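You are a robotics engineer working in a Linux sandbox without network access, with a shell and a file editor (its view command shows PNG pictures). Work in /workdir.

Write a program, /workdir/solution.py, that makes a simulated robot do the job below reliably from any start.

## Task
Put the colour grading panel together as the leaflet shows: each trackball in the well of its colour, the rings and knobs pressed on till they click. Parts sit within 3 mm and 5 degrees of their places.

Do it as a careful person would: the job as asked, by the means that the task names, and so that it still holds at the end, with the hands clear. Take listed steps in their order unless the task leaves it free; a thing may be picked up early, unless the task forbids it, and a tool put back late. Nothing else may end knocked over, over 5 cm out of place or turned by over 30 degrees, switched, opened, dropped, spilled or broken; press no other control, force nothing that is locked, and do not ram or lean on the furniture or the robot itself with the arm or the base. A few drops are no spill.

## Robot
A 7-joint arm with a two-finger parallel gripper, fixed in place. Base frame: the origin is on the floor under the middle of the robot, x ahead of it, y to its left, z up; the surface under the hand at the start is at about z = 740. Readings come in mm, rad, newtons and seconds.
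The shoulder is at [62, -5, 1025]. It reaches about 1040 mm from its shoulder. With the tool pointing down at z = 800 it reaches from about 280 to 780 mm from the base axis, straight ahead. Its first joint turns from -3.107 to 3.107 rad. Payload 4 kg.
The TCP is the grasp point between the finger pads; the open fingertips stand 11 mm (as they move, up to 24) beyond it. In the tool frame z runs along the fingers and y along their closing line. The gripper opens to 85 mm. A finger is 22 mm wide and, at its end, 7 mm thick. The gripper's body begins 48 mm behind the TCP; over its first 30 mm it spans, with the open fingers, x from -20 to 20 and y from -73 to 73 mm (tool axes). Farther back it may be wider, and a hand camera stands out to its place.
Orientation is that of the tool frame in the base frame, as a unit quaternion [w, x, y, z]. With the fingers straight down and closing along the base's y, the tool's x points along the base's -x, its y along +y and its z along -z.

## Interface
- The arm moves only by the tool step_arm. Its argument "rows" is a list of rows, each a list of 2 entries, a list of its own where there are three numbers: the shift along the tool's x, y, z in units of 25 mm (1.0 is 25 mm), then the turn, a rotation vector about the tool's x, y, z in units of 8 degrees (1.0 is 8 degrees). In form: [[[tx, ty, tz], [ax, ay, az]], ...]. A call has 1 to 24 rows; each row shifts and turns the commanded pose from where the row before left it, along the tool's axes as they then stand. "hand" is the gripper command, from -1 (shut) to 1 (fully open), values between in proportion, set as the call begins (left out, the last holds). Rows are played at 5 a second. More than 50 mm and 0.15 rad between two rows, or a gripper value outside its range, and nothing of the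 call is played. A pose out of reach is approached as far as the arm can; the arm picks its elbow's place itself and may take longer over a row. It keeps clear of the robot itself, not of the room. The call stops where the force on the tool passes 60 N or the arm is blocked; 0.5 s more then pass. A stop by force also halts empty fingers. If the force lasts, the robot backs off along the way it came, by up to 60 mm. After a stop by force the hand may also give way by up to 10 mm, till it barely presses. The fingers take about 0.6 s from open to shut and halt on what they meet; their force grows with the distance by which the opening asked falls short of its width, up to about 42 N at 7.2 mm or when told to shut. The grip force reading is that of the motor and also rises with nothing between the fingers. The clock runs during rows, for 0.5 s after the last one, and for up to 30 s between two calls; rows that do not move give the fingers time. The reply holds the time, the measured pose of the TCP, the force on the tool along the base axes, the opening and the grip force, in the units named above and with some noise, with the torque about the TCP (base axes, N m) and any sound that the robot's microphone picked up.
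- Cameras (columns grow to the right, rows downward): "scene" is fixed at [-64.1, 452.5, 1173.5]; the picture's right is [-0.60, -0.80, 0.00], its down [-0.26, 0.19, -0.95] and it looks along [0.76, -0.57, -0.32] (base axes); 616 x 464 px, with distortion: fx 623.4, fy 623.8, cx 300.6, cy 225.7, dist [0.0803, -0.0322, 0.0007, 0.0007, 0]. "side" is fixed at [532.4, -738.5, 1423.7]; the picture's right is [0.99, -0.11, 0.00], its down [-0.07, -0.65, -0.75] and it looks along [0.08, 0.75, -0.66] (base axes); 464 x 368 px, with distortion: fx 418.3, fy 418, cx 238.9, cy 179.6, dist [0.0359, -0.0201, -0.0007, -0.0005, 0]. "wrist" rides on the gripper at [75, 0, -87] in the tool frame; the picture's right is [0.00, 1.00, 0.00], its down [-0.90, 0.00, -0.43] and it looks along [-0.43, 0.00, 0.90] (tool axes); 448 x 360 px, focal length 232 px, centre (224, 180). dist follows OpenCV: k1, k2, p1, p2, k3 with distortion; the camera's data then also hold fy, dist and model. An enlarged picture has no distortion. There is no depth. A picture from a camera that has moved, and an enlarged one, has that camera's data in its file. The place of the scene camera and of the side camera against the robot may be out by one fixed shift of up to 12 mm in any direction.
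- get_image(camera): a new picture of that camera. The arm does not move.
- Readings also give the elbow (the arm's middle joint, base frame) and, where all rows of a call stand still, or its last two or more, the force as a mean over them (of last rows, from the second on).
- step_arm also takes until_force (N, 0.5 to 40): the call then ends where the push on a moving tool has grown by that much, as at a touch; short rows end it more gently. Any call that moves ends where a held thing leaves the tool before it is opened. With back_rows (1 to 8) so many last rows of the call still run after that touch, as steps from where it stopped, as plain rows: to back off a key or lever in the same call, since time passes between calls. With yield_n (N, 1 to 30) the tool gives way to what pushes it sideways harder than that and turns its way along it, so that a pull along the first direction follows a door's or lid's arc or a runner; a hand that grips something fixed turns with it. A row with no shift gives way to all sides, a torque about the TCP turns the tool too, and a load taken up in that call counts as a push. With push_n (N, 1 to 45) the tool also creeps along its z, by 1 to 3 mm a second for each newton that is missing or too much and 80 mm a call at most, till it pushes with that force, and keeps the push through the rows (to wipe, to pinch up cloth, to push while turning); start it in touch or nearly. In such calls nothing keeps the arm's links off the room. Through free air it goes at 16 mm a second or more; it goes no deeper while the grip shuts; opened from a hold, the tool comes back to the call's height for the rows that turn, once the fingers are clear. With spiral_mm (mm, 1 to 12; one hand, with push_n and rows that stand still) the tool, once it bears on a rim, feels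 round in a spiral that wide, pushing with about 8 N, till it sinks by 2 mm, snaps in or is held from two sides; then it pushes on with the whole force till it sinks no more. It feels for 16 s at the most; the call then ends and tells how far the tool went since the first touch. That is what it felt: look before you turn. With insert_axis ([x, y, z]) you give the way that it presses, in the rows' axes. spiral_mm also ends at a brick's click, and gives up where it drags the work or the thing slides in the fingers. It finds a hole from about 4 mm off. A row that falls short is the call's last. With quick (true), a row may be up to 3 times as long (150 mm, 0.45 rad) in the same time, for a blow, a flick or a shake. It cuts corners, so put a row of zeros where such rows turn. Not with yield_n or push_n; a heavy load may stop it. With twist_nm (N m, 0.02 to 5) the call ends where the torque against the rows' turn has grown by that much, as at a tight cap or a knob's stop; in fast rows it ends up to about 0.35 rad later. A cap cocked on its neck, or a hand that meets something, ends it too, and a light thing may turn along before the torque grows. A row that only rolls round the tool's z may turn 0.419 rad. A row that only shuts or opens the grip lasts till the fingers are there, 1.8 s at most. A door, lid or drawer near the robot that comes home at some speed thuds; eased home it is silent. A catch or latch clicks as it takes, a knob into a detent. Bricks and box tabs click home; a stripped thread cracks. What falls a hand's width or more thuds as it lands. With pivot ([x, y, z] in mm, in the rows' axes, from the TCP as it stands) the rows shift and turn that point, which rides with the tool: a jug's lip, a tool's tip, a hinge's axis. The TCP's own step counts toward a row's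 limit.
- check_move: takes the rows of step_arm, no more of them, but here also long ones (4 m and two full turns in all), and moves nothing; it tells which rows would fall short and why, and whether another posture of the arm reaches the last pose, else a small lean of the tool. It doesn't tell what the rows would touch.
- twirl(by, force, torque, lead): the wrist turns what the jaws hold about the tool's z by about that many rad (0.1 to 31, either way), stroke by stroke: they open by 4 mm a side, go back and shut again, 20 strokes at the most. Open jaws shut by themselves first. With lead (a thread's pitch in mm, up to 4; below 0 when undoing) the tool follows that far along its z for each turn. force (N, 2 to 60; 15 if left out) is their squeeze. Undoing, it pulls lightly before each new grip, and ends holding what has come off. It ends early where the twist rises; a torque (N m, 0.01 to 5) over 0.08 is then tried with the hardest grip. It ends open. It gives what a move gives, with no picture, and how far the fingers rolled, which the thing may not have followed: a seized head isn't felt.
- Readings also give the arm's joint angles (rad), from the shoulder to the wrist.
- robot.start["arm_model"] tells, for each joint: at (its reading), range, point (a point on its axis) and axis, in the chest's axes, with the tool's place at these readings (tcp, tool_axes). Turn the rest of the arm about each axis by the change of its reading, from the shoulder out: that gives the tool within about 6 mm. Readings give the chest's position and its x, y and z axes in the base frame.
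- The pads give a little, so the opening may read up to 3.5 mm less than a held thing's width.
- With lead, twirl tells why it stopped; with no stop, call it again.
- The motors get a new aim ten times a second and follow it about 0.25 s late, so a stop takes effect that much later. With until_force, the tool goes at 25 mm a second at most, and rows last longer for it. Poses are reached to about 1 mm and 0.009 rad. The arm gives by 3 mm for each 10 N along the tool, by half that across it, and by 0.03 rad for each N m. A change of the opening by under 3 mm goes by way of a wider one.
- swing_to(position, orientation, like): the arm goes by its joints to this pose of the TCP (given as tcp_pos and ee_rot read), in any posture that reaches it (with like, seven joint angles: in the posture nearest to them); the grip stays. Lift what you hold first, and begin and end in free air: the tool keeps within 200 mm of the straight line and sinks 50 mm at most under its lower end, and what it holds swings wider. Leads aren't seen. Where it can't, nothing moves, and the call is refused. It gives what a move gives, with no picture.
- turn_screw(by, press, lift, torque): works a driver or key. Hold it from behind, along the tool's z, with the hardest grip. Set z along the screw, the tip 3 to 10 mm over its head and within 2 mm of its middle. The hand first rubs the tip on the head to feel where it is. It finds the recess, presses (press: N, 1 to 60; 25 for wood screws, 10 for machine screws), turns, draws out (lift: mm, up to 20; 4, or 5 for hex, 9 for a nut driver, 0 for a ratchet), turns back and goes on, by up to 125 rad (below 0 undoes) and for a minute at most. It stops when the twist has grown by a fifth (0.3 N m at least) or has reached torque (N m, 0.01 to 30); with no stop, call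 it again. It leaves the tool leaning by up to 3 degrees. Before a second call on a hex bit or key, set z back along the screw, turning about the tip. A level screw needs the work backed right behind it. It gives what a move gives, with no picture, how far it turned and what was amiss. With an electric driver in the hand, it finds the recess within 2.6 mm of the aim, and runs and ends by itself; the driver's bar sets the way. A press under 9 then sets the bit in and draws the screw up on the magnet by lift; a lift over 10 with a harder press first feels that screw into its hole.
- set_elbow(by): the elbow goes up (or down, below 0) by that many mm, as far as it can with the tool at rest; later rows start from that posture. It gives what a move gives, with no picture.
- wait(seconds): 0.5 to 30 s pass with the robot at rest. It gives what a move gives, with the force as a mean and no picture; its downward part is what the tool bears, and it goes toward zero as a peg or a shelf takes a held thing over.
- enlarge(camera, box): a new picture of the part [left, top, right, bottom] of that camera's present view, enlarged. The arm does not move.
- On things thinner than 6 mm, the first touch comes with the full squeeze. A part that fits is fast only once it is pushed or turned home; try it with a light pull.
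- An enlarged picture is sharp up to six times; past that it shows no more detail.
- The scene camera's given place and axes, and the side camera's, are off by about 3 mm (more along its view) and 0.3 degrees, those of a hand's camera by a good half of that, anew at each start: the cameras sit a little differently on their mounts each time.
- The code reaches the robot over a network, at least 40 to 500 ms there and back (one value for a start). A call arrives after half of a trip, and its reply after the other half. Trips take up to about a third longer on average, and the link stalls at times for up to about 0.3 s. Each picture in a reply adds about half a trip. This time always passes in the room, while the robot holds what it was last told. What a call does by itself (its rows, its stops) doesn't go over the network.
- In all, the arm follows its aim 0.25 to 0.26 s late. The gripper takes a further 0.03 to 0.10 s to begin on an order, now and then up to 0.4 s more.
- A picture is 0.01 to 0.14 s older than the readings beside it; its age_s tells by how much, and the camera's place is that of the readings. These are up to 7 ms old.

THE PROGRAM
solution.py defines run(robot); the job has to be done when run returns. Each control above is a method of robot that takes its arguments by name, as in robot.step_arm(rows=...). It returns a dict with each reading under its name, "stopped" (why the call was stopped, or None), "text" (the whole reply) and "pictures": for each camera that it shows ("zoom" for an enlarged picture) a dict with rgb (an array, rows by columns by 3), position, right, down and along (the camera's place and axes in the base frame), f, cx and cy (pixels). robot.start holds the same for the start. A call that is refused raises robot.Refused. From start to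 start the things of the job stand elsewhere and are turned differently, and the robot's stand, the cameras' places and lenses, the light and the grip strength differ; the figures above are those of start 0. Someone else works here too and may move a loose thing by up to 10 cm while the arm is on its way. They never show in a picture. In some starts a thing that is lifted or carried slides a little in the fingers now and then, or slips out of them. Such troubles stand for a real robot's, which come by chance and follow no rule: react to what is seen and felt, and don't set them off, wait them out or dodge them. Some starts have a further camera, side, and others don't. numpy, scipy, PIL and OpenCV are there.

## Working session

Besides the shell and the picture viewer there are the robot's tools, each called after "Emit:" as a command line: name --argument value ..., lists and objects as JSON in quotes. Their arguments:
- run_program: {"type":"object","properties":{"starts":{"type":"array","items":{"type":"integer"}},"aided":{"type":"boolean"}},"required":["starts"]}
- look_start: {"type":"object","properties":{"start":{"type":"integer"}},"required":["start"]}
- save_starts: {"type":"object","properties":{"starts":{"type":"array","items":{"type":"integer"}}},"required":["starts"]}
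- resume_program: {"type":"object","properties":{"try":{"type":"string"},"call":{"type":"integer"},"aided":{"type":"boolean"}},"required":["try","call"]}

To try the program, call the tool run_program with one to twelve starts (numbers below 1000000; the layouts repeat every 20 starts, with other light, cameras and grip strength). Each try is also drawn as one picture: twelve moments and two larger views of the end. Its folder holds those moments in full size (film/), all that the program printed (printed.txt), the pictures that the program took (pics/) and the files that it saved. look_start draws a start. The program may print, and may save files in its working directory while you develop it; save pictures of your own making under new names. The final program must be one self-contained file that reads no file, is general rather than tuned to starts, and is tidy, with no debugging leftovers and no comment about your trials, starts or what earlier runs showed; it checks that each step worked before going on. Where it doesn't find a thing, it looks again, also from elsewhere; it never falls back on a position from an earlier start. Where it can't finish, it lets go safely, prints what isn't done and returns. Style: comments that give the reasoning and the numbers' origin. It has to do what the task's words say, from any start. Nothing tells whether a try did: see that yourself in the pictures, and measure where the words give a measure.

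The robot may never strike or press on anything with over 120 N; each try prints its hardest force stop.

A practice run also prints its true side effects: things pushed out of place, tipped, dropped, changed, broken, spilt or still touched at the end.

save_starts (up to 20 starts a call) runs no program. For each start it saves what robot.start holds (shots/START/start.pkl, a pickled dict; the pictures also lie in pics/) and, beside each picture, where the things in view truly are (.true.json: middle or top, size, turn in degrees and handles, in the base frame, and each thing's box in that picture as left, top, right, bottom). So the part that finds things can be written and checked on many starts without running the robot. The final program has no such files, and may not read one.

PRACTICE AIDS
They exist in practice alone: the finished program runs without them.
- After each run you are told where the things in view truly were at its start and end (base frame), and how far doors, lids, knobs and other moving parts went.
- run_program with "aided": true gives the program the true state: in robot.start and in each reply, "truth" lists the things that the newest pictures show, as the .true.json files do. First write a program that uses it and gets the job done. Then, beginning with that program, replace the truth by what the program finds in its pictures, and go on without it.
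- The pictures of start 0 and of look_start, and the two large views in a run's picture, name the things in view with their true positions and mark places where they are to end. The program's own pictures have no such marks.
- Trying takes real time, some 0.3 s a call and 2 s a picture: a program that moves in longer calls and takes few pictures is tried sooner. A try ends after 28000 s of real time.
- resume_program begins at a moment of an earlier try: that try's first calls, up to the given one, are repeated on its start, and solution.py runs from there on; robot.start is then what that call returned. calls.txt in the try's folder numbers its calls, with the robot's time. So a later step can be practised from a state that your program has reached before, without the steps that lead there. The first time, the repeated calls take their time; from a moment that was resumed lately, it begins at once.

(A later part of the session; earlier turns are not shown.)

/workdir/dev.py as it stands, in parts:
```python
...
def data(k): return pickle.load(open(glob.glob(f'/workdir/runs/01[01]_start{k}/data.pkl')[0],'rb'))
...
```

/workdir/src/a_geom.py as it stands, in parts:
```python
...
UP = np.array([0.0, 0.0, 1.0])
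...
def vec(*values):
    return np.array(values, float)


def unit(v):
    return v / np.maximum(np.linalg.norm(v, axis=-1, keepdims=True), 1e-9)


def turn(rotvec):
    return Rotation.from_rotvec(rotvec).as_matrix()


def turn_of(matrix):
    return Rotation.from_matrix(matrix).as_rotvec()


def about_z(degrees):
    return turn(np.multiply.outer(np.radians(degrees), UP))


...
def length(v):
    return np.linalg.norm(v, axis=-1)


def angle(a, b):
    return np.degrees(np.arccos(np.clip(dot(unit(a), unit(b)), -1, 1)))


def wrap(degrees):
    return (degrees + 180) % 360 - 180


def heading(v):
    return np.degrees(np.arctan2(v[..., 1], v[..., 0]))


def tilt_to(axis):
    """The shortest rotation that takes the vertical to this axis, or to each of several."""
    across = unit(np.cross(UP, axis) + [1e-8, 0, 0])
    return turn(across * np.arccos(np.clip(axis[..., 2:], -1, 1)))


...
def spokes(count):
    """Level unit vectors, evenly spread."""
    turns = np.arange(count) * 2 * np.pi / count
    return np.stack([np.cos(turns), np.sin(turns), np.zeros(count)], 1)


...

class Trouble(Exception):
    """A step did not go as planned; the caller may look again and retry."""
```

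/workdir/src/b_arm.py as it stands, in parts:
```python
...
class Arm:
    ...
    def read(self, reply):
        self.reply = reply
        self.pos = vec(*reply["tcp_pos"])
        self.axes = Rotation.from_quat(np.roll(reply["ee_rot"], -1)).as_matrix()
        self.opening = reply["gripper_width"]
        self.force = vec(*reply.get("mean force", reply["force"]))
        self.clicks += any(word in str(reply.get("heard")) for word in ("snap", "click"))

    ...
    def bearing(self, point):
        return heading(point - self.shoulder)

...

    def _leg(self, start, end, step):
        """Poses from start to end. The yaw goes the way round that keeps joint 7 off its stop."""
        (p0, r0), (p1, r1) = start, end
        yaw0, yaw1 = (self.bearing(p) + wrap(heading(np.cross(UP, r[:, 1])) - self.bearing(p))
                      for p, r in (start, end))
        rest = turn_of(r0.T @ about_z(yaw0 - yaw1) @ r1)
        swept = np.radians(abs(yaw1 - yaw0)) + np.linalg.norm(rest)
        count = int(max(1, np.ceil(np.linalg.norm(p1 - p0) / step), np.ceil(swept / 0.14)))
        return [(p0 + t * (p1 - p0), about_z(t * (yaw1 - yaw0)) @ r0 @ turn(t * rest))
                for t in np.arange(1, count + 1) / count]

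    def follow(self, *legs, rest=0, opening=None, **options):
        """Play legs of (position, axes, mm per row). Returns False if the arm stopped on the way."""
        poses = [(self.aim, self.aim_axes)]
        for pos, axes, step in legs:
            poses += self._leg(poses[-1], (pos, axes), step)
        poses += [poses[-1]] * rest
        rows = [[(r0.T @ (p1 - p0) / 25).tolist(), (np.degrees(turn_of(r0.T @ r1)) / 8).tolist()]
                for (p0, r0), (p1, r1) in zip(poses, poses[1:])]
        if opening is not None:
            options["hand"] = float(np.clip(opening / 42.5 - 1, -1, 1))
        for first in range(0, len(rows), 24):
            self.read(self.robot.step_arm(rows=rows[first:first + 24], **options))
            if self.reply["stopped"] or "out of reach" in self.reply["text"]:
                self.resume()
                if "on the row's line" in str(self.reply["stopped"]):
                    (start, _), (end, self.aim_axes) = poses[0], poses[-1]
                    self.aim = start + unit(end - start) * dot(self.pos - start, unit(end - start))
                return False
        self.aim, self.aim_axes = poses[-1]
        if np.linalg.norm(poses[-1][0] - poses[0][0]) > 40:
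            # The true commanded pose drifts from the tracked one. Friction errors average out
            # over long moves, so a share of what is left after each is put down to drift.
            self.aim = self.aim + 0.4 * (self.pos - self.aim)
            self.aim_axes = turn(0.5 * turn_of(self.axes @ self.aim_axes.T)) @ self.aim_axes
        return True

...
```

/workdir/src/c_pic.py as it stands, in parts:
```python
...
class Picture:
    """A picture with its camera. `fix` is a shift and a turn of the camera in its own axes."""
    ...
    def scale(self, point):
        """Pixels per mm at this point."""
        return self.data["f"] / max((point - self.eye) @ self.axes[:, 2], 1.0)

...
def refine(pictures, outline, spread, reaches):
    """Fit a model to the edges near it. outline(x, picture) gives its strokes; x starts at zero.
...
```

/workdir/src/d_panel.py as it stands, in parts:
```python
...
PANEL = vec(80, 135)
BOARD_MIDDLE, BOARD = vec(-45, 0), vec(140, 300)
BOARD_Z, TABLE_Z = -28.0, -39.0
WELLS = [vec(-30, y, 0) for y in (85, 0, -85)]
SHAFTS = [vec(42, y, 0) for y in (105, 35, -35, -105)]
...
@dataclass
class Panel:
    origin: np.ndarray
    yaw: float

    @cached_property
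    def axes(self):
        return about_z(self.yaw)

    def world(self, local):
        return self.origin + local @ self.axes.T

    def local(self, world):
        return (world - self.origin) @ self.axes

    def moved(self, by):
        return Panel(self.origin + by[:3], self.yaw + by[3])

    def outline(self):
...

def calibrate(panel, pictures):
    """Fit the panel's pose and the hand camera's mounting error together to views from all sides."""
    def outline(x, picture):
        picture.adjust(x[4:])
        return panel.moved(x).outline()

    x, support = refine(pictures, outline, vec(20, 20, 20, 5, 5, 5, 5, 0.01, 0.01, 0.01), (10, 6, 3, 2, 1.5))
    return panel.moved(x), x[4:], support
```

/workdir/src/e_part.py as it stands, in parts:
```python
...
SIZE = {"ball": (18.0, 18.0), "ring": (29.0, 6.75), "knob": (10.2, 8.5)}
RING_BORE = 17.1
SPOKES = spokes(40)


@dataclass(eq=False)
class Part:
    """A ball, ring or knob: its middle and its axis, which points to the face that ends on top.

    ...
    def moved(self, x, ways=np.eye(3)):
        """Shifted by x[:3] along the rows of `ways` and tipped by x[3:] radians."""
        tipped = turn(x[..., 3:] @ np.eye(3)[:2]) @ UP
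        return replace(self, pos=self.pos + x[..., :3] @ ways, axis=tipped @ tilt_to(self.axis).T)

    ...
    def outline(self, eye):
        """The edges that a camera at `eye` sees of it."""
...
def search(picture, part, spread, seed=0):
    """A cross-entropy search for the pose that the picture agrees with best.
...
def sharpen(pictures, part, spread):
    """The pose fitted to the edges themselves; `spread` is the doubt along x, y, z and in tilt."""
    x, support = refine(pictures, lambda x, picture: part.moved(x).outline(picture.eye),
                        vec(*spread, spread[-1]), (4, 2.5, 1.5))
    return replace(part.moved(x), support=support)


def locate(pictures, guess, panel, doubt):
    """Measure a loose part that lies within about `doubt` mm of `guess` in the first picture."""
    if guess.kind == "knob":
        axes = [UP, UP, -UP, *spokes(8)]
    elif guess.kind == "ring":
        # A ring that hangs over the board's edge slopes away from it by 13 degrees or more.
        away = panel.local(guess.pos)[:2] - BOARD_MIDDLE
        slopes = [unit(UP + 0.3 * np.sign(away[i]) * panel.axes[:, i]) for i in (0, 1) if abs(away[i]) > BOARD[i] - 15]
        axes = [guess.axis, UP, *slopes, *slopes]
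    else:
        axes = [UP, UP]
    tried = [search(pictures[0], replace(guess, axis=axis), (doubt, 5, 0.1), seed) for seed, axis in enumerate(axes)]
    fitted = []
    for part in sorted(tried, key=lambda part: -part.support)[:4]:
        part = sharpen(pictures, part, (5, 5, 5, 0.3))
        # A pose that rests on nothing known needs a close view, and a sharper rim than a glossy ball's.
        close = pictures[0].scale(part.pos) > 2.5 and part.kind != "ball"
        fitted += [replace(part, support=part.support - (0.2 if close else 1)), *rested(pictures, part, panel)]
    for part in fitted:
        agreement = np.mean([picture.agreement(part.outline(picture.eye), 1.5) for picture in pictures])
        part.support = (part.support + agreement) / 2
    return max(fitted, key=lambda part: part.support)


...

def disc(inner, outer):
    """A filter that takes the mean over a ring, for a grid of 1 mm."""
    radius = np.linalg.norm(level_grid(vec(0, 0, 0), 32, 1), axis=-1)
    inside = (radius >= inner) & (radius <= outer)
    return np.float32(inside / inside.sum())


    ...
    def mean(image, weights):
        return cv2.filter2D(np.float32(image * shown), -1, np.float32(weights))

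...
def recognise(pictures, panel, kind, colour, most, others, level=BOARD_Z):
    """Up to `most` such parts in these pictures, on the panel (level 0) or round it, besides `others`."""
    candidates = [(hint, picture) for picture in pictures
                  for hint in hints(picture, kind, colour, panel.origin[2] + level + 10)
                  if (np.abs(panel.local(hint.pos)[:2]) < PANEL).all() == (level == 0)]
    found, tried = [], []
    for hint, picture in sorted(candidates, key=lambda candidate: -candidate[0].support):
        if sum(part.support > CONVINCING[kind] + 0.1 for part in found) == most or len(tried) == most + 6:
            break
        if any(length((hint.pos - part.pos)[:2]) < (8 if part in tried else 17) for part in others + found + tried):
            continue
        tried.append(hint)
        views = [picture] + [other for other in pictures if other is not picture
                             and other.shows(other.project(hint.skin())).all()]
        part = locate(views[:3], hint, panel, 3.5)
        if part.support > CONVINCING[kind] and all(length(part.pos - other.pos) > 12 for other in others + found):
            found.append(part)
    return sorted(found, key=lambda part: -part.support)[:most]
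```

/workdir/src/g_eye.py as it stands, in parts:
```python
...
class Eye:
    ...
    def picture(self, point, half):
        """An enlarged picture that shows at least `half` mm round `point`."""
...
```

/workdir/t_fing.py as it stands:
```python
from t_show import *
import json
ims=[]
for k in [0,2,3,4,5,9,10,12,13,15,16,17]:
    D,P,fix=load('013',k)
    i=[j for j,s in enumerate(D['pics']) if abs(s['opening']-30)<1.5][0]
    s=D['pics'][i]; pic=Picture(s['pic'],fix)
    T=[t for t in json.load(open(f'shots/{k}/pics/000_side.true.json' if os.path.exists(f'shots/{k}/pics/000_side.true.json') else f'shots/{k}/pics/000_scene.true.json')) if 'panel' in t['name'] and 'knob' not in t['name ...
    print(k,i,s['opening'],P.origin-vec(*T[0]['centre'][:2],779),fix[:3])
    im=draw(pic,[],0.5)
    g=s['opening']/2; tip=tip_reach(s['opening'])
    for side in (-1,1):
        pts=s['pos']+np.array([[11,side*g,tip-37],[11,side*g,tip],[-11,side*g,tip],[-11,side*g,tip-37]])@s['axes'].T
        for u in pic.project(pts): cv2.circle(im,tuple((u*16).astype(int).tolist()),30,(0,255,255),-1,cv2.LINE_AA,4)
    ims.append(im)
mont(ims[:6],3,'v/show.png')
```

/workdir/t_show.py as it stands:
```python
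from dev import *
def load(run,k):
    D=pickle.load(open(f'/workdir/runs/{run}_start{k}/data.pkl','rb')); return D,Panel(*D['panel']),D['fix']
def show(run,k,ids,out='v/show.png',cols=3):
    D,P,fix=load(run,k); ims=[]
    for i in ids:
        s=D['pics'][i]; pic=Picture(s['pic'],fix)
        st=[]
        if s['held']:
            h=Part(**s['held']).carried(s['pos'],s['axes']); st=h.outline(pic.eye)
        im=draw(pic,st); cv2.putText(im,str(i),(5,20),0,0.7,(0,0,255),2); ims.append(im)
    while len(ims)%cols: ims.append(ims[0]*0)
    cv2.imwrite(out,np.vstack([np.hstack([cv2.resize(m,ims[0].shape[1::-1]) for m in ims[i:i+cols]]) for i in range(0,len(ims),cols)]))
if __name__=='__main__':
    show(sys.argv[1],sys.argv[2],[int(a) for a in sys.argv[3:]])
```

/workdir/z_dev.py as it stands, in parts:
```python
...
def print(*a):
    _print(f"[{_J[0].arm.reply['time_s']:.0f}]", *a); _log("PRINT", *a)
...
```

View /workdir/v/show.png

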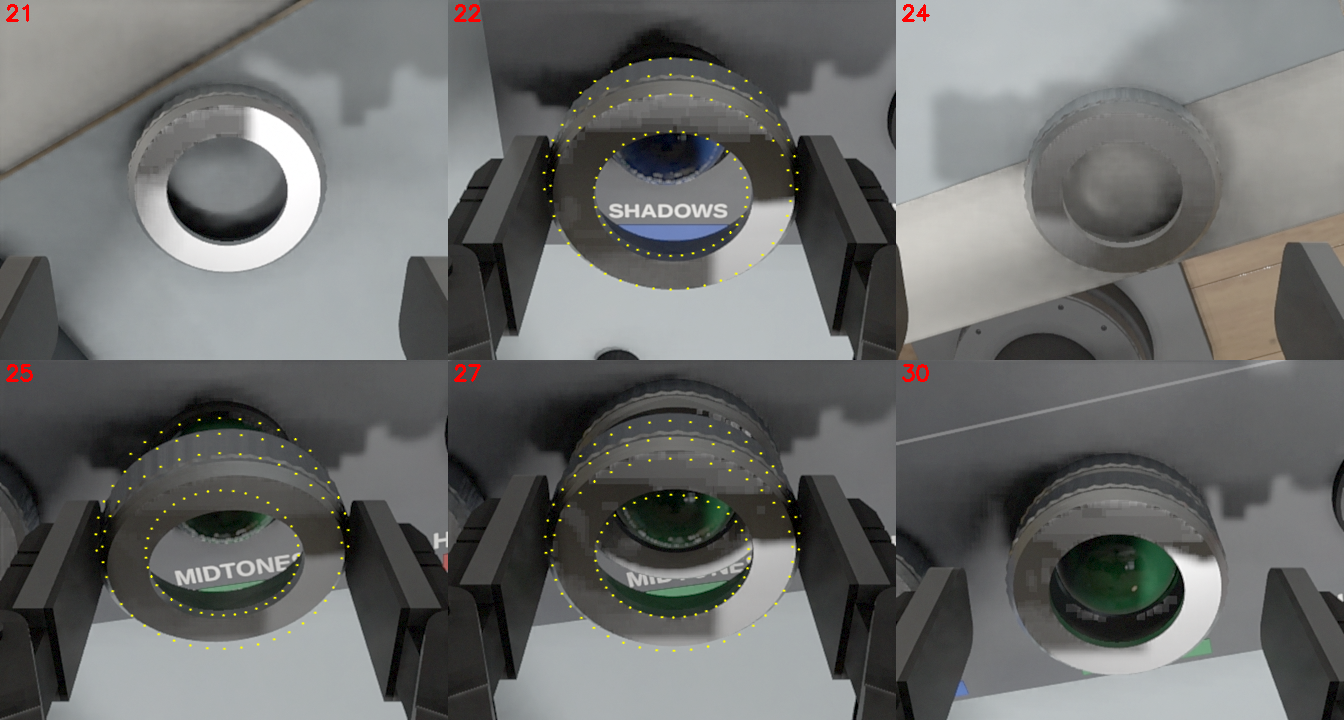

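```bash
cd /workdir && cat >> t_show.py <<'E'
import json
def things(k):
    out=[]
    for f in sorted(glob.glob(f'/workdir/shots/{k%20}/pics/*.true.json')):
        J=json.load(open(f)); J=J if isinstance(J,list) else J['things']
        out+=[t for t in J if 'centre' in t and not any(t['name']==q['name'] and t['centre']==q['centre'] for q in out)]
    return out
def true_panel(k): return vec(*[t for t in things(k) if t['size'][0]>100 and t['size'][2]<60 and 'panel' in t['name']][0]['centre'][:2],779)
E
sed -i '/T=\[t for/d; s/P.origin-vec(\*T\[0\]\[.centre.\]\[:2\],779)/P.origin-true_panel(k)/' t_fing.py; python -c "
from t_show import *
for t in things(5): print(t['name'],t['centre'],t['size'])" | head -20; python t_fing.py
```

```text
blue trackball [636.0, 166.0, 769.0] [36.0, 36.0, 36.0]
green trackball [422.0, 87.0, 769.0] [36.0, 36.0, 36.0]
red trackball [510.0, 197.0, 769.0] [36.0, 36.0, 36.0]
trackball ring [384.0, -296.0, 754.0] [58.0, 58.0, 14.0]
trackball ring [647.0, -283.0, 758.0] [58.0, 58.0, 14.0]
trackball ring [534.0, -377.0, 756.0] [58.0, 58.0, 14.0]
panel knob [410.0, 38.0, 760.0] [20.0, 20.0, 17.0]
panel knob [375.0, -96.0, 749.0] [20.0, 20.0, 17.0]
panel knob [449.0, -214.0, 760.0] [20.0, 20.0, 17.0]
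panel knob [602.0, -358.0, 760.0] [20.0, 20.0, 17.0]
grading panel [585.0, -70.0, 771.0] [270.0, 160.0, 40.0]
panel parts board [540.0, -70.0, 761.0] [600.0, 280.0, 42.0]
grading panel leaflet [888.0, -129.0, 873.0] [420.0, 193.0, 265.0]
0 11 30.6 [45.22  1.99  0.05] [-0.78  0.39 -1.97]
2 11 29.7 [46.03  1.23  0.57] [-0.09 -0.08 -3.89]Traceback (most recent call last):
  File "/workdir/t_fing.py", line 8, in <module>
    print(k,i,s['opening'],P.origin-true_panel(k),fix[:3])
                                    ~~~~~~~~~~^^^
  File "/workdir/t_show.py", line 23, in true_panel
    def true_panel(k): return vec(*[t for t in things(k) if t['size'][0]>100 and t['size'][2]<60 and 'panel' in t['name']][0]['centre'][:2],779)
                                                            ~^^^^^^^^
KeyError: 'size'
```

View /workdir/v/show.png

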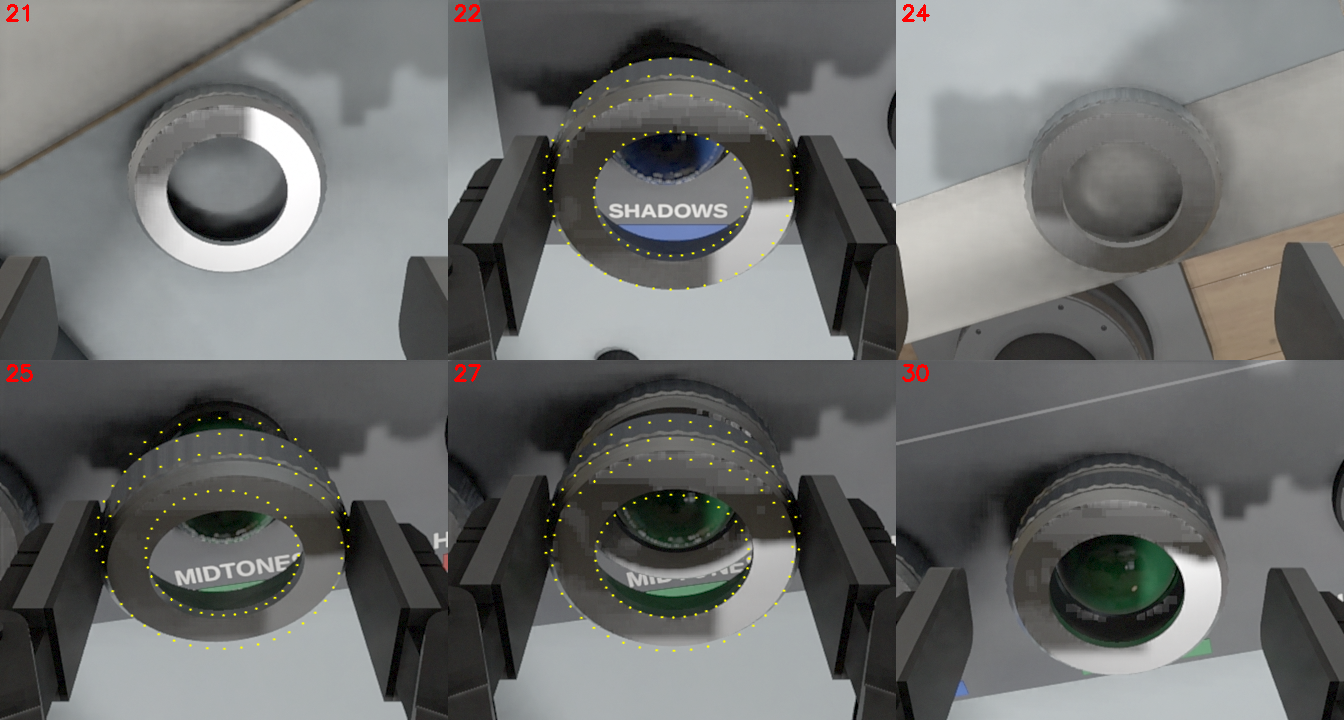

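```bash
cd /workdir && sed -i "s/^def true_panel.*/def true_panel(k): return vec(*[t for t in things(k) if t['name']=='grading panel'][0]['centre'][:2],779)/" t_show.py && python t_fing.py
```

```text
0 11 30.6 [0.22 1.99 0.05] [-0.78  0.39 -1.97]Traceback (most recent call last):
  File "/workdir/t_fing.py", line 8, in <module>
    print(k,i,s['opening'],P.origin-true_panel(k),fix[:3])
                                    ~~~~~~~~~~^^^
  File "/workdir/t_show.py", line 23, in true_panel
    def true_panel(k): return vec(*[t for t in things(k) if t['name']=='grading panel'][0]['centre'][:2],779)
                                   ~~~~~~~~~~~~~~~~~~~~~~~~~~~~~~~~~~~~~~~~~~~~~~~~~~~~^^^
IndexError: list index out of range
```

```bash
cd /workdir && python - <<'E'
import re
s=open('t_show.py').read()
s=re.sub(r"def true_panel.*","""def true_panel(k):
    T=things(k)
    for t in T:
        if t['name']=='grading panel': return vec(*t['centre'][:2],779)
    return vec(*[t for t in T if t['name']=='panel parts board'][0]['centre'][:2],779)+[45,0,0]""",s)
open('t_show.py','w').write(s)
E
python t_fing.py
```

```text
0 11 30.6 [0.22 1.99 0.05] [-0.78  0.39 -1.97]
2 11 29.7 [1.03 1.23 0.57] [-0.09 -0.08 -3.89]
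3 11 30.2 [ 0.5   0.38 -0.32] [-1.06  0.34  2.21]
4 11 30.1 [0.45 1.86 0.02] [ 1.3  -0.63 -0.77]
5 11 30.3 [ 1.65 -0.64  1.39] [-0.64  1.26 -0.4 ]
9 11 30.3 [-1.4   0.29 -0.68] [ 0.08  0.17 -1.42]
10 11 30.5 [-0.9  -1.29  0.25] [-0.23  0.19 -3.78]Traceback (most recent call last):
  File "/workdir/t_fing.py", line 8, in <module>
    print(k,i,s['opening'],P.origin-true_panel(k),fix[:3])
                                    ~~~~~~~~~~^^^
  File "/workdir/t_show.py", line 27, in true_panel
    return vec(*[t for t in T if t['name']=='panel parts board'][0]['centre'][:2],779)+[45,0,0]
                ~~~~~~~~~~~~~~~~~~~~~~~~~~~~~~~~~~~~~~~~~~~~~~~~^^^
IndexError: list index out of range
```

```bash
cd /workdir && ls shots shots/12/pics; python - <<'E'
from t_show import *
for k in range(20):
    print(k,[(t['name'],t['centre'],t.get('yaw')) for t in things(k) if 'panel' in t['name'] and 'knob' not in t['name']])
E
```

```text
shots:
0
1
10
11
12
13
14
15
16
17
18
19
2
3
4
5
6
7
8
9

shots/12/pics:
000_scene.json
000_scene.png
000_scene.true.json
000_side.json
000_side.png
000_side.true.json
000_wrist.json
000_wrist.png
000_wrist.true.json
0 [('panel parts board', [640.0, -20.0, 761.0], -90.0), ('grading panel', [685.0, -20.0, 771.0], -90.0)]
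1 [('panel parts board', [640.0, 30.0, 761.0], -90.0), ('grading panel', [685.0, 30.0, 771.0], -90.0)]
2 [('panel parts board', [390.0, 380.0, 761.0], -90.0)]
3 [('grading panel', [585.0, -70.0, 771.0], -90.0), ('panel parts board', [540.0, -70.0, 761.0], -90.0)]
4 [('panel parts board', [640.0, -20.0, 761.0], -90.0), ('grading panel', [685.0, -20.0, 771.0], -90.0)]
5 [('grading panel', [585.0, -70.0, 771.0], -90.0), ('panel parts board', [540.0, -70.0, 761.0], -90.0), ('grading panel leaflet', [888.0, -129.0, 873.0], -90.0)]
6 []
7 []
8 []
9 [('grading panel', [585.0, 30.0, 771.0], -90.0), ('panel parts board', [540.0, 30.0, 761.0], -90.0), ('grading panel leaflet', [876.0, 14.0, 873.0], -89.0)]
10 [('panel parts board', [540.0, -120.0, 761.0], -90.0), ('grading panel', [585.0, -120.0, 771.0], -90.0)]
11 [('panel parts board', [640.0, 30.0, 761.0], -90.0), ('grading panel', [685.0, 30.0, 771.0], -90.0)]
12 []
13 [('panel parts board', [640.0, 30.0, 761.0], -90.0), ('grading panel', [685.0, 30.0, 771.0], -90.0)]
14 [('panel parts board', [640.0, -20.0, 761.0], -90.0), ('grading panel', [685.0, -20.0, 771.0], -90.0)]
15 [('grading panel', [635.0, -20.0, 771.0], -90.0), ('panel parts board', [590.0, -20.0, 761.0], -90.0), ('grading panel leaflet', [917.0, -88.0, 873.0], -87.0)]
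16 [('panel parts board', [690.0, -20.0, 761.0], -90.0)]
17 [('panel parts board', [590.0, -170.0, 761.0], -90.0), ('grading panel', [635.0, -170.0, 771.0], -90.0)]
18 [('panel parts board', [540.0, -120.0, 761.0], -90.0), ('grading panel', [585.0, -120.0, 771.0], -90.0)]
19 [('panel parts board', [640.0, -70.0, 761.0], -90.0), ('grading panel', [685.0, -70.0, 771.0], -90.0)]
```

```bash
cd /workdir && python - <<'E'
s=open('t_show.py').read()
s=s.replace("""    T=things(k)
""","""    T=things(k)
    if k%20 in (6,7,8,12): T=[t for s in data(k%20)['shots'] for t in s['truth']]
""")
open('t_show.py','w').write(s)
E
python t_fing.py
```

```text
0 11 30.6 [0.22 1.99 0.05] [-0.78  0.39 -1.97]
2 11 29.7 [1.03 1.23 0.57] [-0.09 -0.08 -3.89]
3 11 30.2 [ 0.5   0.38 -0.32] [-1.06  0.34  2.21]
4 11 30.1 [0.45 1.86 0.02] [ 1.3  -0.63 -0.77]
5 11 30.3 [ 1.65 -0.64  1.39] [-0.64  1.26 -0.4 ]
9 11 30.3 [-1.4   0.29 -0.68] [ 0.08  0.17 -1.42]
10 11 30.5 [-0.9  -1.29  0.25] [-0.23  0.19 -3.78]
12 11 30.2 [ 1.63  0.63 -0.3 ] [0.22 0.03 1.51]
13 11 30.6 [-1.25  0.26  0.59] [ 0.43 -2.52  0.31]
15 11 29.7 [-0.85 -1.5   0.37] [-0.66  2.35  1.21]
16 11 30.6 [-0.78 -0.65 -0.43] [ 0.95  1.27 -0.35]
17 11 30.5 [0.46 0.88 0.22] [-0.7  -0.6   0.91]
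```

View /workdir/v/show.png

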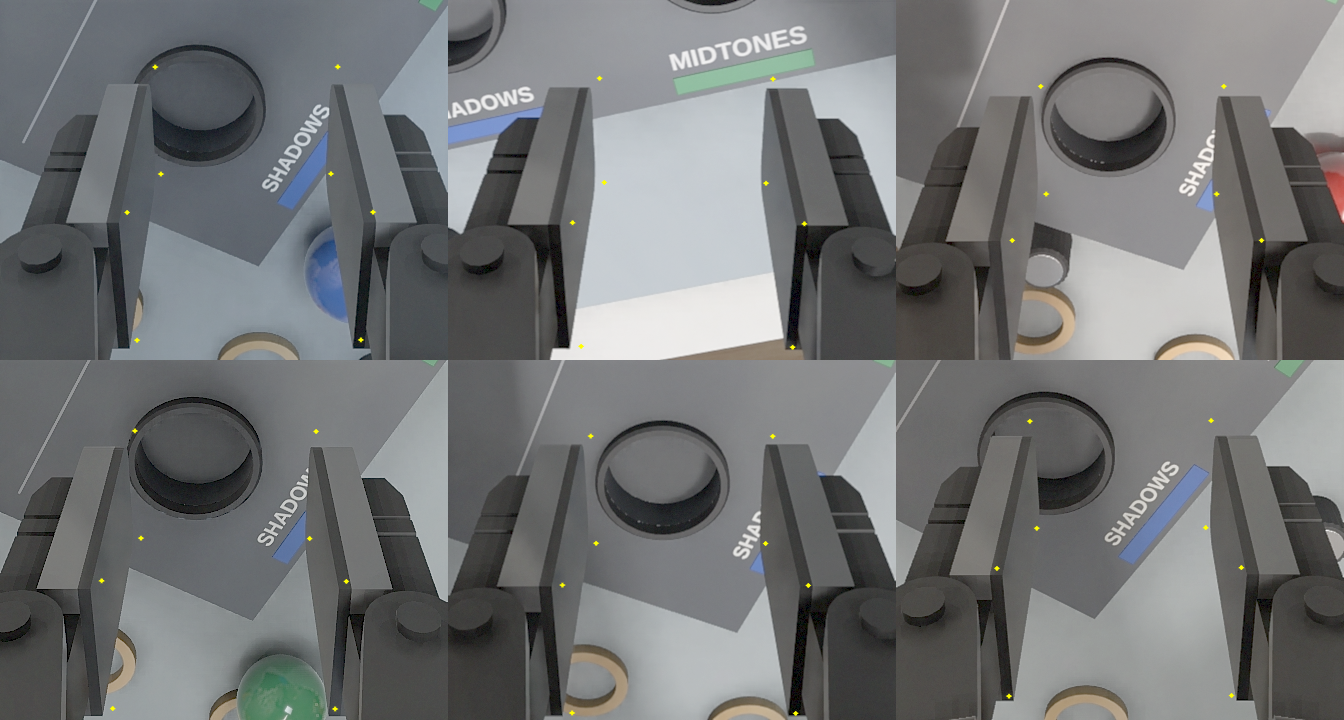

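```bash
cd /workdir && cat > t_shift.py <<'E'
from t_show import *
for k in [0,2,3,4,5,9,10,12,13,15,16,17]:
    D,P,fix=load('013',k)
    A=[];b=[]
    for s in D['pics'][:11]:
        A.append(np.hstack([s['axes'],np.eye(3)])); b.append(s['pic']['position']-s['pos'])
    x,*_=np.linalg.lstsq(np.vstack(A),np.concatenate(b),rcond=None)
    r=np.vstack(A)@x-np.concatenate(b)
    print(k,x,'res',r.std().round(2),'true',P.origin-true_panel(k),fix[:3])
E
python t_shift.py
```

```text
0 [ 75.36   0.35 -87.47  -0.05   1.94   0.13] res 0.3 true [0.22 1.99 0.05] [-0.78  0.39 -1.97]
2 [ 75.07   0.06 -86.96   0.82   1.17   0.63] res 0.23 true [1.03 1.23 0.57] [-0.09 -0.08 -3.89]
3 [ 75.1   -0.02 -87.37   1.05  -0.12   0.15] res 0.28 true [ 0.5   0.38 -0.32] [-1.06  0.34  2.21]
4 [ 74.84   0.05 -85.93   0.27   1.15   1.69] res 0.33 true [0.45 1.86 0.02] [ 1.3  -0.63 -0.77]
5 [ 74.64   0.14 -85.52   1.49  -0.28   2.09] res 0.23 true [ 1.65 -0.64  1.39] [-0.64  1.26 -0.4 ]
9 [ 75.04  -0.12 -87.5   -1.13   0.1    0.04] res 0.15 true [-1.4   0.29 -0.68] [ 0.08  0.17 -1.42]
10 [ 75.09   0.26 -87.19  -0.53  -1.18   0.29] res 0.29 true [-0.9  -1.29  0.25] [-0.23  0.19 -3.78]
12 [ 75.27   0.1  -88.51   1.48   0.83  -1.04] res 0.16 true [ 1.63  0.63 -0.3 ] [0.22 0.03 1.51]
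13 [ 75.12  -0.12 -86.21  -1.57  -0.04   1.35] res 0.33 true [-1.25  0.26  0.59] [ 0.43 -2.52  0.31]
15 [ 75.32   0.02 -86.02  -0.5   -1.78   1.24] res 0.33 true [-0.85 -1.5   0.37] [-0.66  2.35  1.21]
16 [ 74.59   0.07 -87.16  -0.62  -0.72   0.49] res 0.32 true [-0.78 -0.65 -0.43] [ 0.95  1.27 -0.35]
17 [ 75.28  -0.03 -88.69   0.7    0.97  -1.22] res 0.2 true [0.46 0.88 0.22] [-0.7  -0.6   0.91]
```

```bash
cd /workdir && cat > t_shift.py <<'E'
from t_show import *
for k in [0,2,3,4,5,9,10,12,13,15,16,17]:
    D,P,fix=load('013',k)
    S=pickle.load(open(f'shots/{k}/start.pkl','rb'))
    R=Rotation.from_quat(np.roll(S['ee_rot'],-1)).as_matrix()
    o=S['pictures']['wrist']['position']-vec(*S['tcp_pos'])-R@vec(75,0,-87)
    m=np.array([s['pic']['position']-s['pos']-s['axes']@vec(75,0,-87) for s in D['pics']])
    print(k,o,m.mean(0),m.std(0),'true',P.origin-true_panel(k),S['ee_rot'])
E
python t_shift.py
```

```text
0 [0.  1.6 1. ] [0.31 1.67 0.53] [0.25 0.29 0.25] true [0.22 1.99 0.05] [0.0, 0.0, 1.0, 0.0]
2 [0.7 1.1 0.5] [0.92 1.17 0.55] [0.16 0.2  0.23] true [1.03 1.23 0.57] [0.0, 0.0, 1.0, 0.0]
3 [ 1.1 -0.2  0.3] [ 1.17 -0.26  0.46] [0.26 0.27 0.26] true [ 0.5   0.38 -0.32] [0.0, 0.0, 1.0, 0.0]
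4 [0.3 1.1 0.5] [0.37 1.06 0.44] [0.21 0.24 0.3 ] true [0.45 1.86 0.02] [0.0, 0.0, 1.0, 0.0]
5 [ 1.1 -0.4  0.5] [ 1.51 -0.38  0.49] [0.22 0.31 0.28] true [ 1.65 -0.64  1.39] [0.0, 0.0, 1.0, 0.0]
9 [-1.2  0.3  0.5] [-1.15  0.12  0.51] [0.17 0.2  0.15] true [-1.4   0.29 -0.68] [0.0, 0.0, 1.0, 0.0]
10 [-0.5 -1.5  0.5] [-0.51 -1.39  0.49] [0.24 0.32 0.27] true [-0.9  -1.29  0.25] [0.0, 0.0, 1.0, 0.0]
12 [1.3 0.3 0.5] [1.39 0.68 0.53] [0.2  0.16 0.22] true [ 1.63  0.63 -0.3 ] [0.0, 0.0, 1.0, 0.0]
13 [-1.4  0.   0.4] [-1.2  -0.05  0.49] [0.21 0.32 0.26] true [-1.25  0.26  0.59] [0.0, 0.0, 1.0, 0.0]
15 [-1.03 -1.7   0.45] [-0.04 -1.68  0.28] [0.2  0.27 0.3 ] true [-0.85 -1.5   0.37] [0.001, 0.0, 1.0, 0.0]
16 [-1.3 -0.6  0.4] [-0.89 -0.77  0.48] [0.23 0.28 0.3 ] true [-0.78 -0.65 -0.43] [0.0, 0.0, 1.0, 0.0]
17 [0.4 0.7 0.6] [0.68 0.9  0.51] [0.21 0.24 0.3 ] true [0.46 0.88 0.22] [0.0, 0.0, 1.0, 0.0]
```

```bash
cd /workdir && cat > t_moves.py <<'E'
from t_show import *
import re
for d in sorted(glob.glob(f'runs/{sys.argv[1]}_start*'),key=lambda d:int(d.split('start')[1])):
    k=int(d.split('start')[1]); L=open(d+'/log.txt').read()
    D,P,fix=load(sys.argv[1],k)
    loose=re.search(r'^loose (.*)',L,re.M).group(1).split('; ')
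    T=[t for t in things(k) if 'size' in t and t['size'][0]<100]
    out=[]
    for l in loose:
        p=P.world(vec(*map(float,re.search(r'\[(.*?)\]',l).group(1).split())))
        kind=l.split('[')[0].split()[-1]
        ds=[np.linalg.norm(p-t['centre']) for t in T if t['name'].endswith(kind)]
        out.append(f"{kind[0]}{min(ds,default=-1):.0f}")
    mv=[]
    for a,b in re.findall(r'look_at [a-z ]+\[(.*?)\].*?\n(?:  #.*\n)* -> [a-z ]+\[(.*?)\]',L):
        e=np.linalg.norm(vec(*map(float,a.split()))-vec(*map(float,b.split())))
        if e>3: mv.append(round(e))
    print(k,len(T),out,mv)
E
python t_moves.py 013
```

```text
0 10 ['b3', 'b3', 'b2', 'r1', 'r2', 'r2', 'k2', 'k2', 'k2', 'k2'] [5, 4]
2 10 ['b2', 'b1', 'b1', 'r2', 'r2', 'r4', 'k1', 'k2', 'k2', 'k2'] [5]
3 10 ['b1', 'b1', 'b1', 'r1', 'r1', 'r1', 'k1', 'k1', 'k1'] []
4 10 ['b3', 'b2', 'b2', 'r2', 'r2', 'r2', 'k2', 'k2', 'k2', 'k2'] [5]
5 10 ['b3', 'b4', 'b2', 'r2', 'r2', 'r2', 'k2', 'k2', 'k2', 'k2'] []
9 10 ['b3', 'b1', 'b2', 'r2', 'r2', 'r2', 'k2', 'k2', 'k2', 'k2'] [3]
10 10 ['b2', 'b1', 'b1', 'r1', 'r1', 'r2', 'k2', 'k2', 'k2', 'k2'] [3, 34]
12 10 ['b2', 'b2', 'b2', 'r2', 'r2', 'r2', 'k2', 'k2', 'k2', 'k2'] []
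13 10 ['b1', 'b1', 'b2', 'r2', 'r1', 'r1', 'k1', 'k1', 'k1', 'k1'] []
15 10 ['b3', 'b2', 'b2', 'r2', 'r2', 'r2', 'k2', 'k2', 'k2', 'k1'] [20]
16 10 ['b1', 'b1', 'b2', 'r1', 'r1', 'r1', 'k1', 'k1', 'k2', 'k1'] []
17 10 ['b1', 'b1', 'b1', 'r1', 'r1', 'r3', 'k1', 'k1', 'k1', 'k1'] []
```

```bash
cd /workdir && cat t_close.py t_find.py t_plan.py; git status 2>&1 | head -1; cp -r src v/src_v1
```

```text
from dev import *
ims=[];lab=[];E={}
rng=np.random.default_rng(1)
for k in KS:
    D=data(k); panel,fix=cal(k); off=panel.origin-D['board']-[45,0,28]
    for s in D['shots'][9:]:
        kind='ring' if 'ring' in s['tag'] else 'knob' if 'knob' in s['tag'] else 'ball'
        if kind not in sys.argv[1]: continue
        T=[t for t in s['truth'] if t['name']==s['tag']]; t=min(T,key=lambda t:np.linalg.norm(t['centre']-s['P']))
        c=vec(*t['centre'])+off
        if np.linalg.norm(t['centre']-s['P'])>10: continue
        pic=Picture(s['pic'],fix); t0=time.time()
        g=Part(kind,c+rng.normal(0,1.5,3),colour=s['tag'].split()[0] if kind=='ball' else '')
        p=locate([pic],g,panel,2.5); dt=time.time()-t0
        e=p.pos-c; E.setdefault(kind,[]).append(np.r_[e,p.tilt-t['tilt'],p.support,dt])
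        if np.abs(e).max()>1.2 or (kind!='ball' and abs(p.tilt-t['tilt'])>2.5) or p.support<0.4:
            print(k,kind,e,round(p.tilt,1),t['tilt'],round(p.support,2)); ims.append(draw(pic,p.outline(pic.eye))); lab.append(f'{k}')
for k,e in E.items(): e=np.array(e); print(k,len(e),np.median(e,0),e.std(0))
if ims: mont(ims[:12],4,'v/a.png',lab)
from dev import *
from multiprocessing import Pool
cv2.setNumThreads(1)
def go(k):
    ims=[]
    D=data(k); panel,fix=cal(k); off=panel.origin-D['board']-[45,0,28]
    T=[t for t in D['shots'][9:]]
    pics=[Picture(s['pic'],fix) for s in D['shots'][:6]]
    line=f'{k}: '; known=[]; t0=time.time()
    for kind,col,n in [('ball',c,1) for c in COLOURS]+[('ring','',3),('knob','',4)]:
        F=recognise(pics,panel,kind,col,n,known); known+=F[:n]
        tr=[vec(*t['centre'])+off for s in D['shots'][:6] for t in s['truth'] if (col+' trackball'==t['name'] if kind=='ball' else kind in t['name'])]
        good=[];bad=[]
        for h in F:
            d=min(np.linalg.norm((h.pos-c)) for c in tr)
            if d<13: good.append(f'{h.support:.2f}'+(f'({d:.0f})' if d>2.5 else ''))
            else: bad.append(f'{h.support:.2f}')
            if (d>=13 and h.support>0.5) or 2.5<d<13:
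                p=max(pics,key=lambda p:-np.linalg.norm(p.project(h.pos)-p.size/2))
                u=np.clip(p.project(h.pos),0,p.size-1).astype(int)*2; im=np.pad(draw(p,h.outline(p.eye),up=2),((80,80),(80,80),(0,0))); ims.append((im[u[1]:u[1]+160,u[0]:u[0]+160].copy(),f'{k}{kind[0]}{h.support:.2f} d{d:.0f}'))
        line+=f"{col[:1]}{kind[0].upper()} "+' '.join(good)+(' MISS' if len(good)<n else '')+' | '+' '.join(bad[:2])+' ;; '
    print(line,round(time.time()-t0),flush=True); return ims
ims=sum(Pool(2).map(go,KS,1),[])
if ims: mont([i for i,_ in ims[:50]],10,'v/a.png',[l for _,l in ims])
from dev import *
from multiprocessing import Pool
cv2.setNumThreads(1)
class Rb: pass
def go(k):
    D=data(k); panel,fix=cal(k); rb=Rb(); rb.start=D['start']; arm=Arm(rb)
    pics=[Picture(s['pic'],fix) for s in D['shots'][:9]]
    if os.path.exists(f'v/parts{k}.pkl'): loose=[Part(**d) for d in pickle.load(open(f'v/parts{k}.pkl','rb'))]
    else:
        loose=[]
        for s in D['shots'][9:]:
            kind='ring' if 'ring' in s['tag'] else 'knob' if 'knob' in s['tag'] else 'ball'; col=s['tag'].split()[0] if kind=='ball' else ''
            p=Picture(s['pic'],fix); F=recognise([p],panel,kind,col,1,loose)
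            if F: loose+=F
            else: print(k,'not found',kind)
        pickle.dump([p.__dict__ for p in loose],open(f'v/parts{k}.pkl','wb'))
    places=[Part('ball',panel.world(w+13.5*UP),colour=c) for w,c in zip(WELLS,['blue','green','red'])]+[Part('ring',panel.world(w+7*UP)) for w in WELLS]+[Part('knob',panel.world(w+11.5*UP)) for w in SHAFTS]
    done=[]; out=f'== {k}\n'
    for place in places:
        c=[p for p in loose if p.name==place.name]
        if not c: continue
        part=min(c,key=lambda p:length(p.pos-place.pos)); loose.remove(part)
        room=Room(panel,loose+[d for d in done if length((d.pos-place.pos)[:2])>5])
        if room.threaded(part): out+='   threaded\n'; continue
        for it in range(3):
            t=time.time(); pl=plan_for(arm,room,part,place); t=time.time()-t
            if pl.grip is None: out+=f'   {part.name} {panel.local(part.pos).round()} NONE\n'; break
            h=pl.grip.held
            if pl.cost>1.5 or t>2 or pl.slide.any(): out+=f"   {part.name} {panel.local(part.pos).round()} t{part.tilt:.0f} cost {pl.cost:.1f}/{pl.pick.cost:.1f} lean {np.degrees(np.arctan2(h.axis[0],-h.axis[2])):.0f} x{h.pos[0]:.0f} d{tip_reach(2*SIZE[h.kind][0])-h.pos[2]:.1f} s{pl.grip.slack} yaw {heading(np.cross(UP,pl.pick.axes[:,1])):.0f} slide {pl.slide[:2].round()} {'' if pl.goal is place else ('STAGE',panel.local(pl.goal.pos)[:2].round().tolist(),int(pl.goal.tilt))} {t:.1f}s\n"
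            if pl.goal is place: break
            part=pl.goal if pl.goal.tilt>40 else replace(pl.goal,axis=UP,pos=vec(*pl.goal.pos[:2],panel.origin[2]-28+SIZE[part.kind][1]))
        done.append(replace(place,pos=place.pos-8.5*UP*(place.kind=='ball')))
    print(out,end='',flush=True)
Pool(2).map(go,[int(a) for a in sys.argv[1:]] or KS,1)
bash: line 85: git: command not found
```

```bash
cd /workdir && python - <<'E'
import re
def sub(f,a,b,n=1):
    s=open('src/'+f).read()
    assert s.count(a)>=1,(f,a)
    open('src/'+f,'w').write(s.replace(a,b))

# ---- geometry
sub('a_geom.py','''class Trouble(Exception):
    """A step did not go as planned; the caller may look again and retry."""
''','''class Trouble(Exception):
    """A step did not go as planned; the caller may look again and retry."""


class Hopeless(Trouble):
    """Trying again would not help."""
''')
sub('a_geom.py','''def tilt_to(axis):''','''def yaw_of(axes):
    """The tool's heading, taken from its closing line, which stays near level at any lean."""
    return heading(np.cross(UP, axes[..., 1]))


def tilt_to(axis):''')

# ---- arm
s=open('src/b_arm.py').read()
a=s.index('    def _leg('); b=s.index('    def follow(')
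s=s[:a]+'''    def way(self, start, end, step):
        """Positions and axes from start to end. The yaw goes the way round that keeps joint 7 off its stop."""
        (p0, r0), (p1, r1) = start, end
        yaw0, yaw1 = (self.bearing(p) + wrap(yaw_of(r) - self.bearing(p)) for p, r in (start, end))
        rest = turn_of(r0.T @ about_z(yaw0 - yaw1) @ r1)
        # A row may turn by 0.15 rad at most.
        count = int(max(1, np.ceil(length(p1 - p0) / step), np.ceil((np.radians(abs(yaw1 - yaw0)) + length(rest)) / 0.14)))
        shares = np.arange(1, count + 1) / count
        return p0 + np.outer(shares, p1 - p0), about_z(shares * (yaw1 - yaw0)) @ r0 @ turn(np.outer(shares, rest))

'''+s[b:]
s=s.replace("poses += self._leg(poses[-1], (pos, axes), step)","poses += zip(*self.way(poses[-1], (pos, axes), step))")
open('src/b_arm.py','w').write(s)

# ---- panel
sub('d_panel.py','''class Panel:
    origin: np.ndarray
    yaw: float
''','''class Panel:
    """Where the panel stands. It is loose, so `first` keeps the pose that the board's layout goes by."""
    origin: np.ndarray
    yaw: float
    first: "Panel" = None

    @property
    def board(self):
        return self.first or self
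''')
sub('d_panel.py','return Panel(self.origin + by[:3], self.yaw + by[3])','return Panel(self.origin + by[:3], self.yaw + by[3], self.first)')
sub('d_panel.py','''def calibrate(panel, pictures):''','''def track(panel, picture, doubt):
    """Refit the panel's pose, known to about `doubt` mm. Returns it and the share of its edges found."""
    reach = doubt * picture.scale(panel.origin)
    x, support = refine([picture], lambda x, _: panel.moved(x).outline(),
                        vec(doubt, doubt, 1e-3 if panel.first else doubt, doubt / 4), np.geomspace(reach, 1.5, 5))
    return panel.moved(x), support


def calibrate(panel, pictures):''')

# ---- parts
sub('e_part.py','''RING_BORE = 17.1
''','''RING_BORE = 17.1
# The height of a part's middle over the panel once it is home, and how far above that it first
# meets its collar or shaft. A ball is let go that far up, with the fingertips on the collar.
HOME = {"ball": 5.0, "ring": 7.0, "knob": 11.5}
MEETS = {"ball": 11.5, "ring": 4.3, "knob": 9.0}
SEATS = {"ball": WELLS, "ring": WELLS, "knob": SHAFTS}
''')
s=open('src/e_part.py').read()
a=s.index('def locate('); b=s.index('def disc(')
s=s[:a]+'''def propped(ring, panel):
    """The poses in which a ring here would lean from the board's edge or the panel's down to what is below."""
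    radius, half = SIZE["ring"]
    overhangs = np.linspace(0, radius, 30)
    for base, middle, size, low, high in ((panel.board, BOARD_MIDDLE, BOARD, TABLE_Z, BOARD_Z),
                                          (panel, 0, PANEL, BOARD_Z, 0)):
        away = base.local(ring.pos)[:2] - middle
        i = np.argmax(np.abs(away) - size)
        tilts = np.arcsin((high - low) / (radius + overhangs))
        beyond, offsets = abs(away[i]) - size[i], overhangs * np.cos(tilts) + half * np.sin(tilts)
        if offsets[0] - 4 < beyond < offsets[-1] + 4:
            tilt = np.interp(beyond, offsets, tilts)
            pose = replace(ring, axis=np.cos(tilt) * UP + np.sin(tilt) * np.sign(away[i]) * base.axes[:, i])
            yield replace(pose, pos=vec(*ring.pos[:2], panel.origin[2] + low + pose.depth))


def rested(pictures, part, panel):
    """One view tells distance and tilt poorly: refit the part in each way that it could rest there."""
    ray, radius = part.pos - pictures[0].eye, SIZE[part.kind][0]

    def at(height, pose):
        return replace(pose, pos=part.pos + ray * (panel.origin[2] + height - part.pos[2]) / ray[2])

    def refit(pose, odds=0.0):
        fitted = sharpen(pictures, pose, (3, 3, 1e-3, 1e-5))
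        return replace(fitted, support=fitted.support + odds)

    lying = part.kind == "knob" and abs(part.axis[2]) < 0.7
    flat = replace(part, axis=unit(part.axis * ([1, 1, 0] if lying else UP)))
    poses = [flat] + [part] * int(part.kind != "ball" and angle(part.axis, flat.axis) > 6)
    for pose, level in itertools.product(poses, (TABLE_Z, BOARD_Z, 0.0)):
        tilted, pose = pose is part, at(level + pose.depth, pose)
        off_board = (np.abs(panel.board.local(pose.pos)[:2] - BOARD_MIDDLE) - BOARD).max()
        off_panel = (np.abs(panel.local(pose.pos)[:2]) - PANEL).max()
        # What lies flat beside the board or the panel keeps most of its radius away from the edge.
        beside = -10 if tilted else 0.7 * radius
        if {TABLE_Z: off_board > beside, BOARD_Z: off_board < 3 and off_panel > beside, 0.0: off_panel < 3}[level]:
            # A tilt needs something to lean on. A ring is wide enough to find that fairly often.
            yield refit(pose, -tilted * (0.1 if part.kind == "ring" else 0.2))
    for seat, height in itertools.product(SEATS[part.kind], (0, MEETS[part.kind])[:1 if part.kind == "ball" else 2]):
        pose = at(HOME[part.kind] + height, replace(part, axis=UP))
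        if length((panel.local(pose.pos) - seat)[:2]) < 4:
            yield refit(pose, 0.1 * (part.kind == "ball"))
    for first in propped(part, panel) if part.kind == "ring" else []:
        for pose in propped(refit(at(first.pos[2] - panel.origin[2], first)), panel):
            yield refit(pose)


def locate(pictures, guess, panel, doubt):
    """Measure a loose part that lies within about `doubt` mm of `guess` in the first picture."""
    axes = [guess.axis, UP]
    if guess.kind == "knob":
        axes += [-UP, *spokes(8)]
    elif guess.kind == "ring":
        axes += 2 * [pose.axis for pose in propped(guess, panel)]
        if (np.abs(panel.local(guess.pos)[:2]) < PANEL + 10).all():
            # On the panel it may lean any way, on a ball, a collar or a shaft.
            axes += [*unit(UP + 0.4 * spokes(6))]
    tried = [search(pictures[0], replace(guess, axis=axis), (doubt, 5, 0.1), seed) for seed, axis in enumerate(axes)]
    fitted = []
    for part in sorted(tried, key=lambda part: -part.support)[:4]:
        part = sharpen(pictures, part, (5, 5, 5, 0.3))
        # A pose that rests on nothing known needs a close view, and a sharper rim than a glossy ball's.
        close = pictures[0].scale(part.pos) > 2.5 and part.kind != "ball"
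        fitted += [replace(part, support=part.support - (0.2 if close else 1)), *rested(pictures, part, panel)]
    for part in fitted:
        agreement = np.mean([picture.agreement(part.outline(picture.eye), 1.5) for picture in pictures])
        part.support = (part.support + agreement) / 2
    return max(fitted, key=lambda part: part.support)


'''+s[b:]
s=s.replace('''    found, tried = [], []
    for hint, picture''','''    # A ring may lie round a seated ball; otherwise no two parts share a spot.
    others = [part for part in others if (kind, part.kind) != ("ring", "ball")]
    found, tried = [], []
    for hint, picture''')
open('src/e_part.py','w').write(s)
E
OMP_NUM_THREADS=1 python t_close.py ring,knob,ball; python - <<'E'
from t_show import *
D,P,fix=load('013',5); pic=Picture(D['pics'][24]['pic'],fix)
g=Part('ring',P.world(vec(-201.3,-226.1,-25.4)),axis=unit(vec(-.24,-.04,1)))
p=locate([pic],g,P,2.5); print(P.local(p.pos),p.tilt,p.support)
E
```

```text
3 ring [ 0.76 -1.41  1.91] 21.0 22 0.68
6 knob [ 3.47 -1.32  6.79] 91.0 90 0.76
10 knob [ 0.27 -0.14  1.38] 90.0 89 0.86
13 knob [-0.23 -0.03 -0.5 ] 93.2 90 0.7
17 ring [-0.19 -0.2   1.6 ] 13.9 15 0.7
18 knob [ 0.01  0.29 -1.51] 1.6 0 0.82
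ball 48 [ 0.04  0.03 -0.    0.    0.75  0.37] [ 0.22  0.22  0.   18.85  0.06  0.1 ]
knob 64 [-0.03 -0.   -0.5   0.    0.91  2.84] [0.49 0.27 0.95 0.48 0.07 0.49]
ring 48 [-0.03 -0.03 -0.25  0.    0.76  0.83] [0.26 0.3  0.47 0.33 0.05 0.45]
[-201.14 -226.41  -25.19] 14.53414186427407 0.6419163716728533
```

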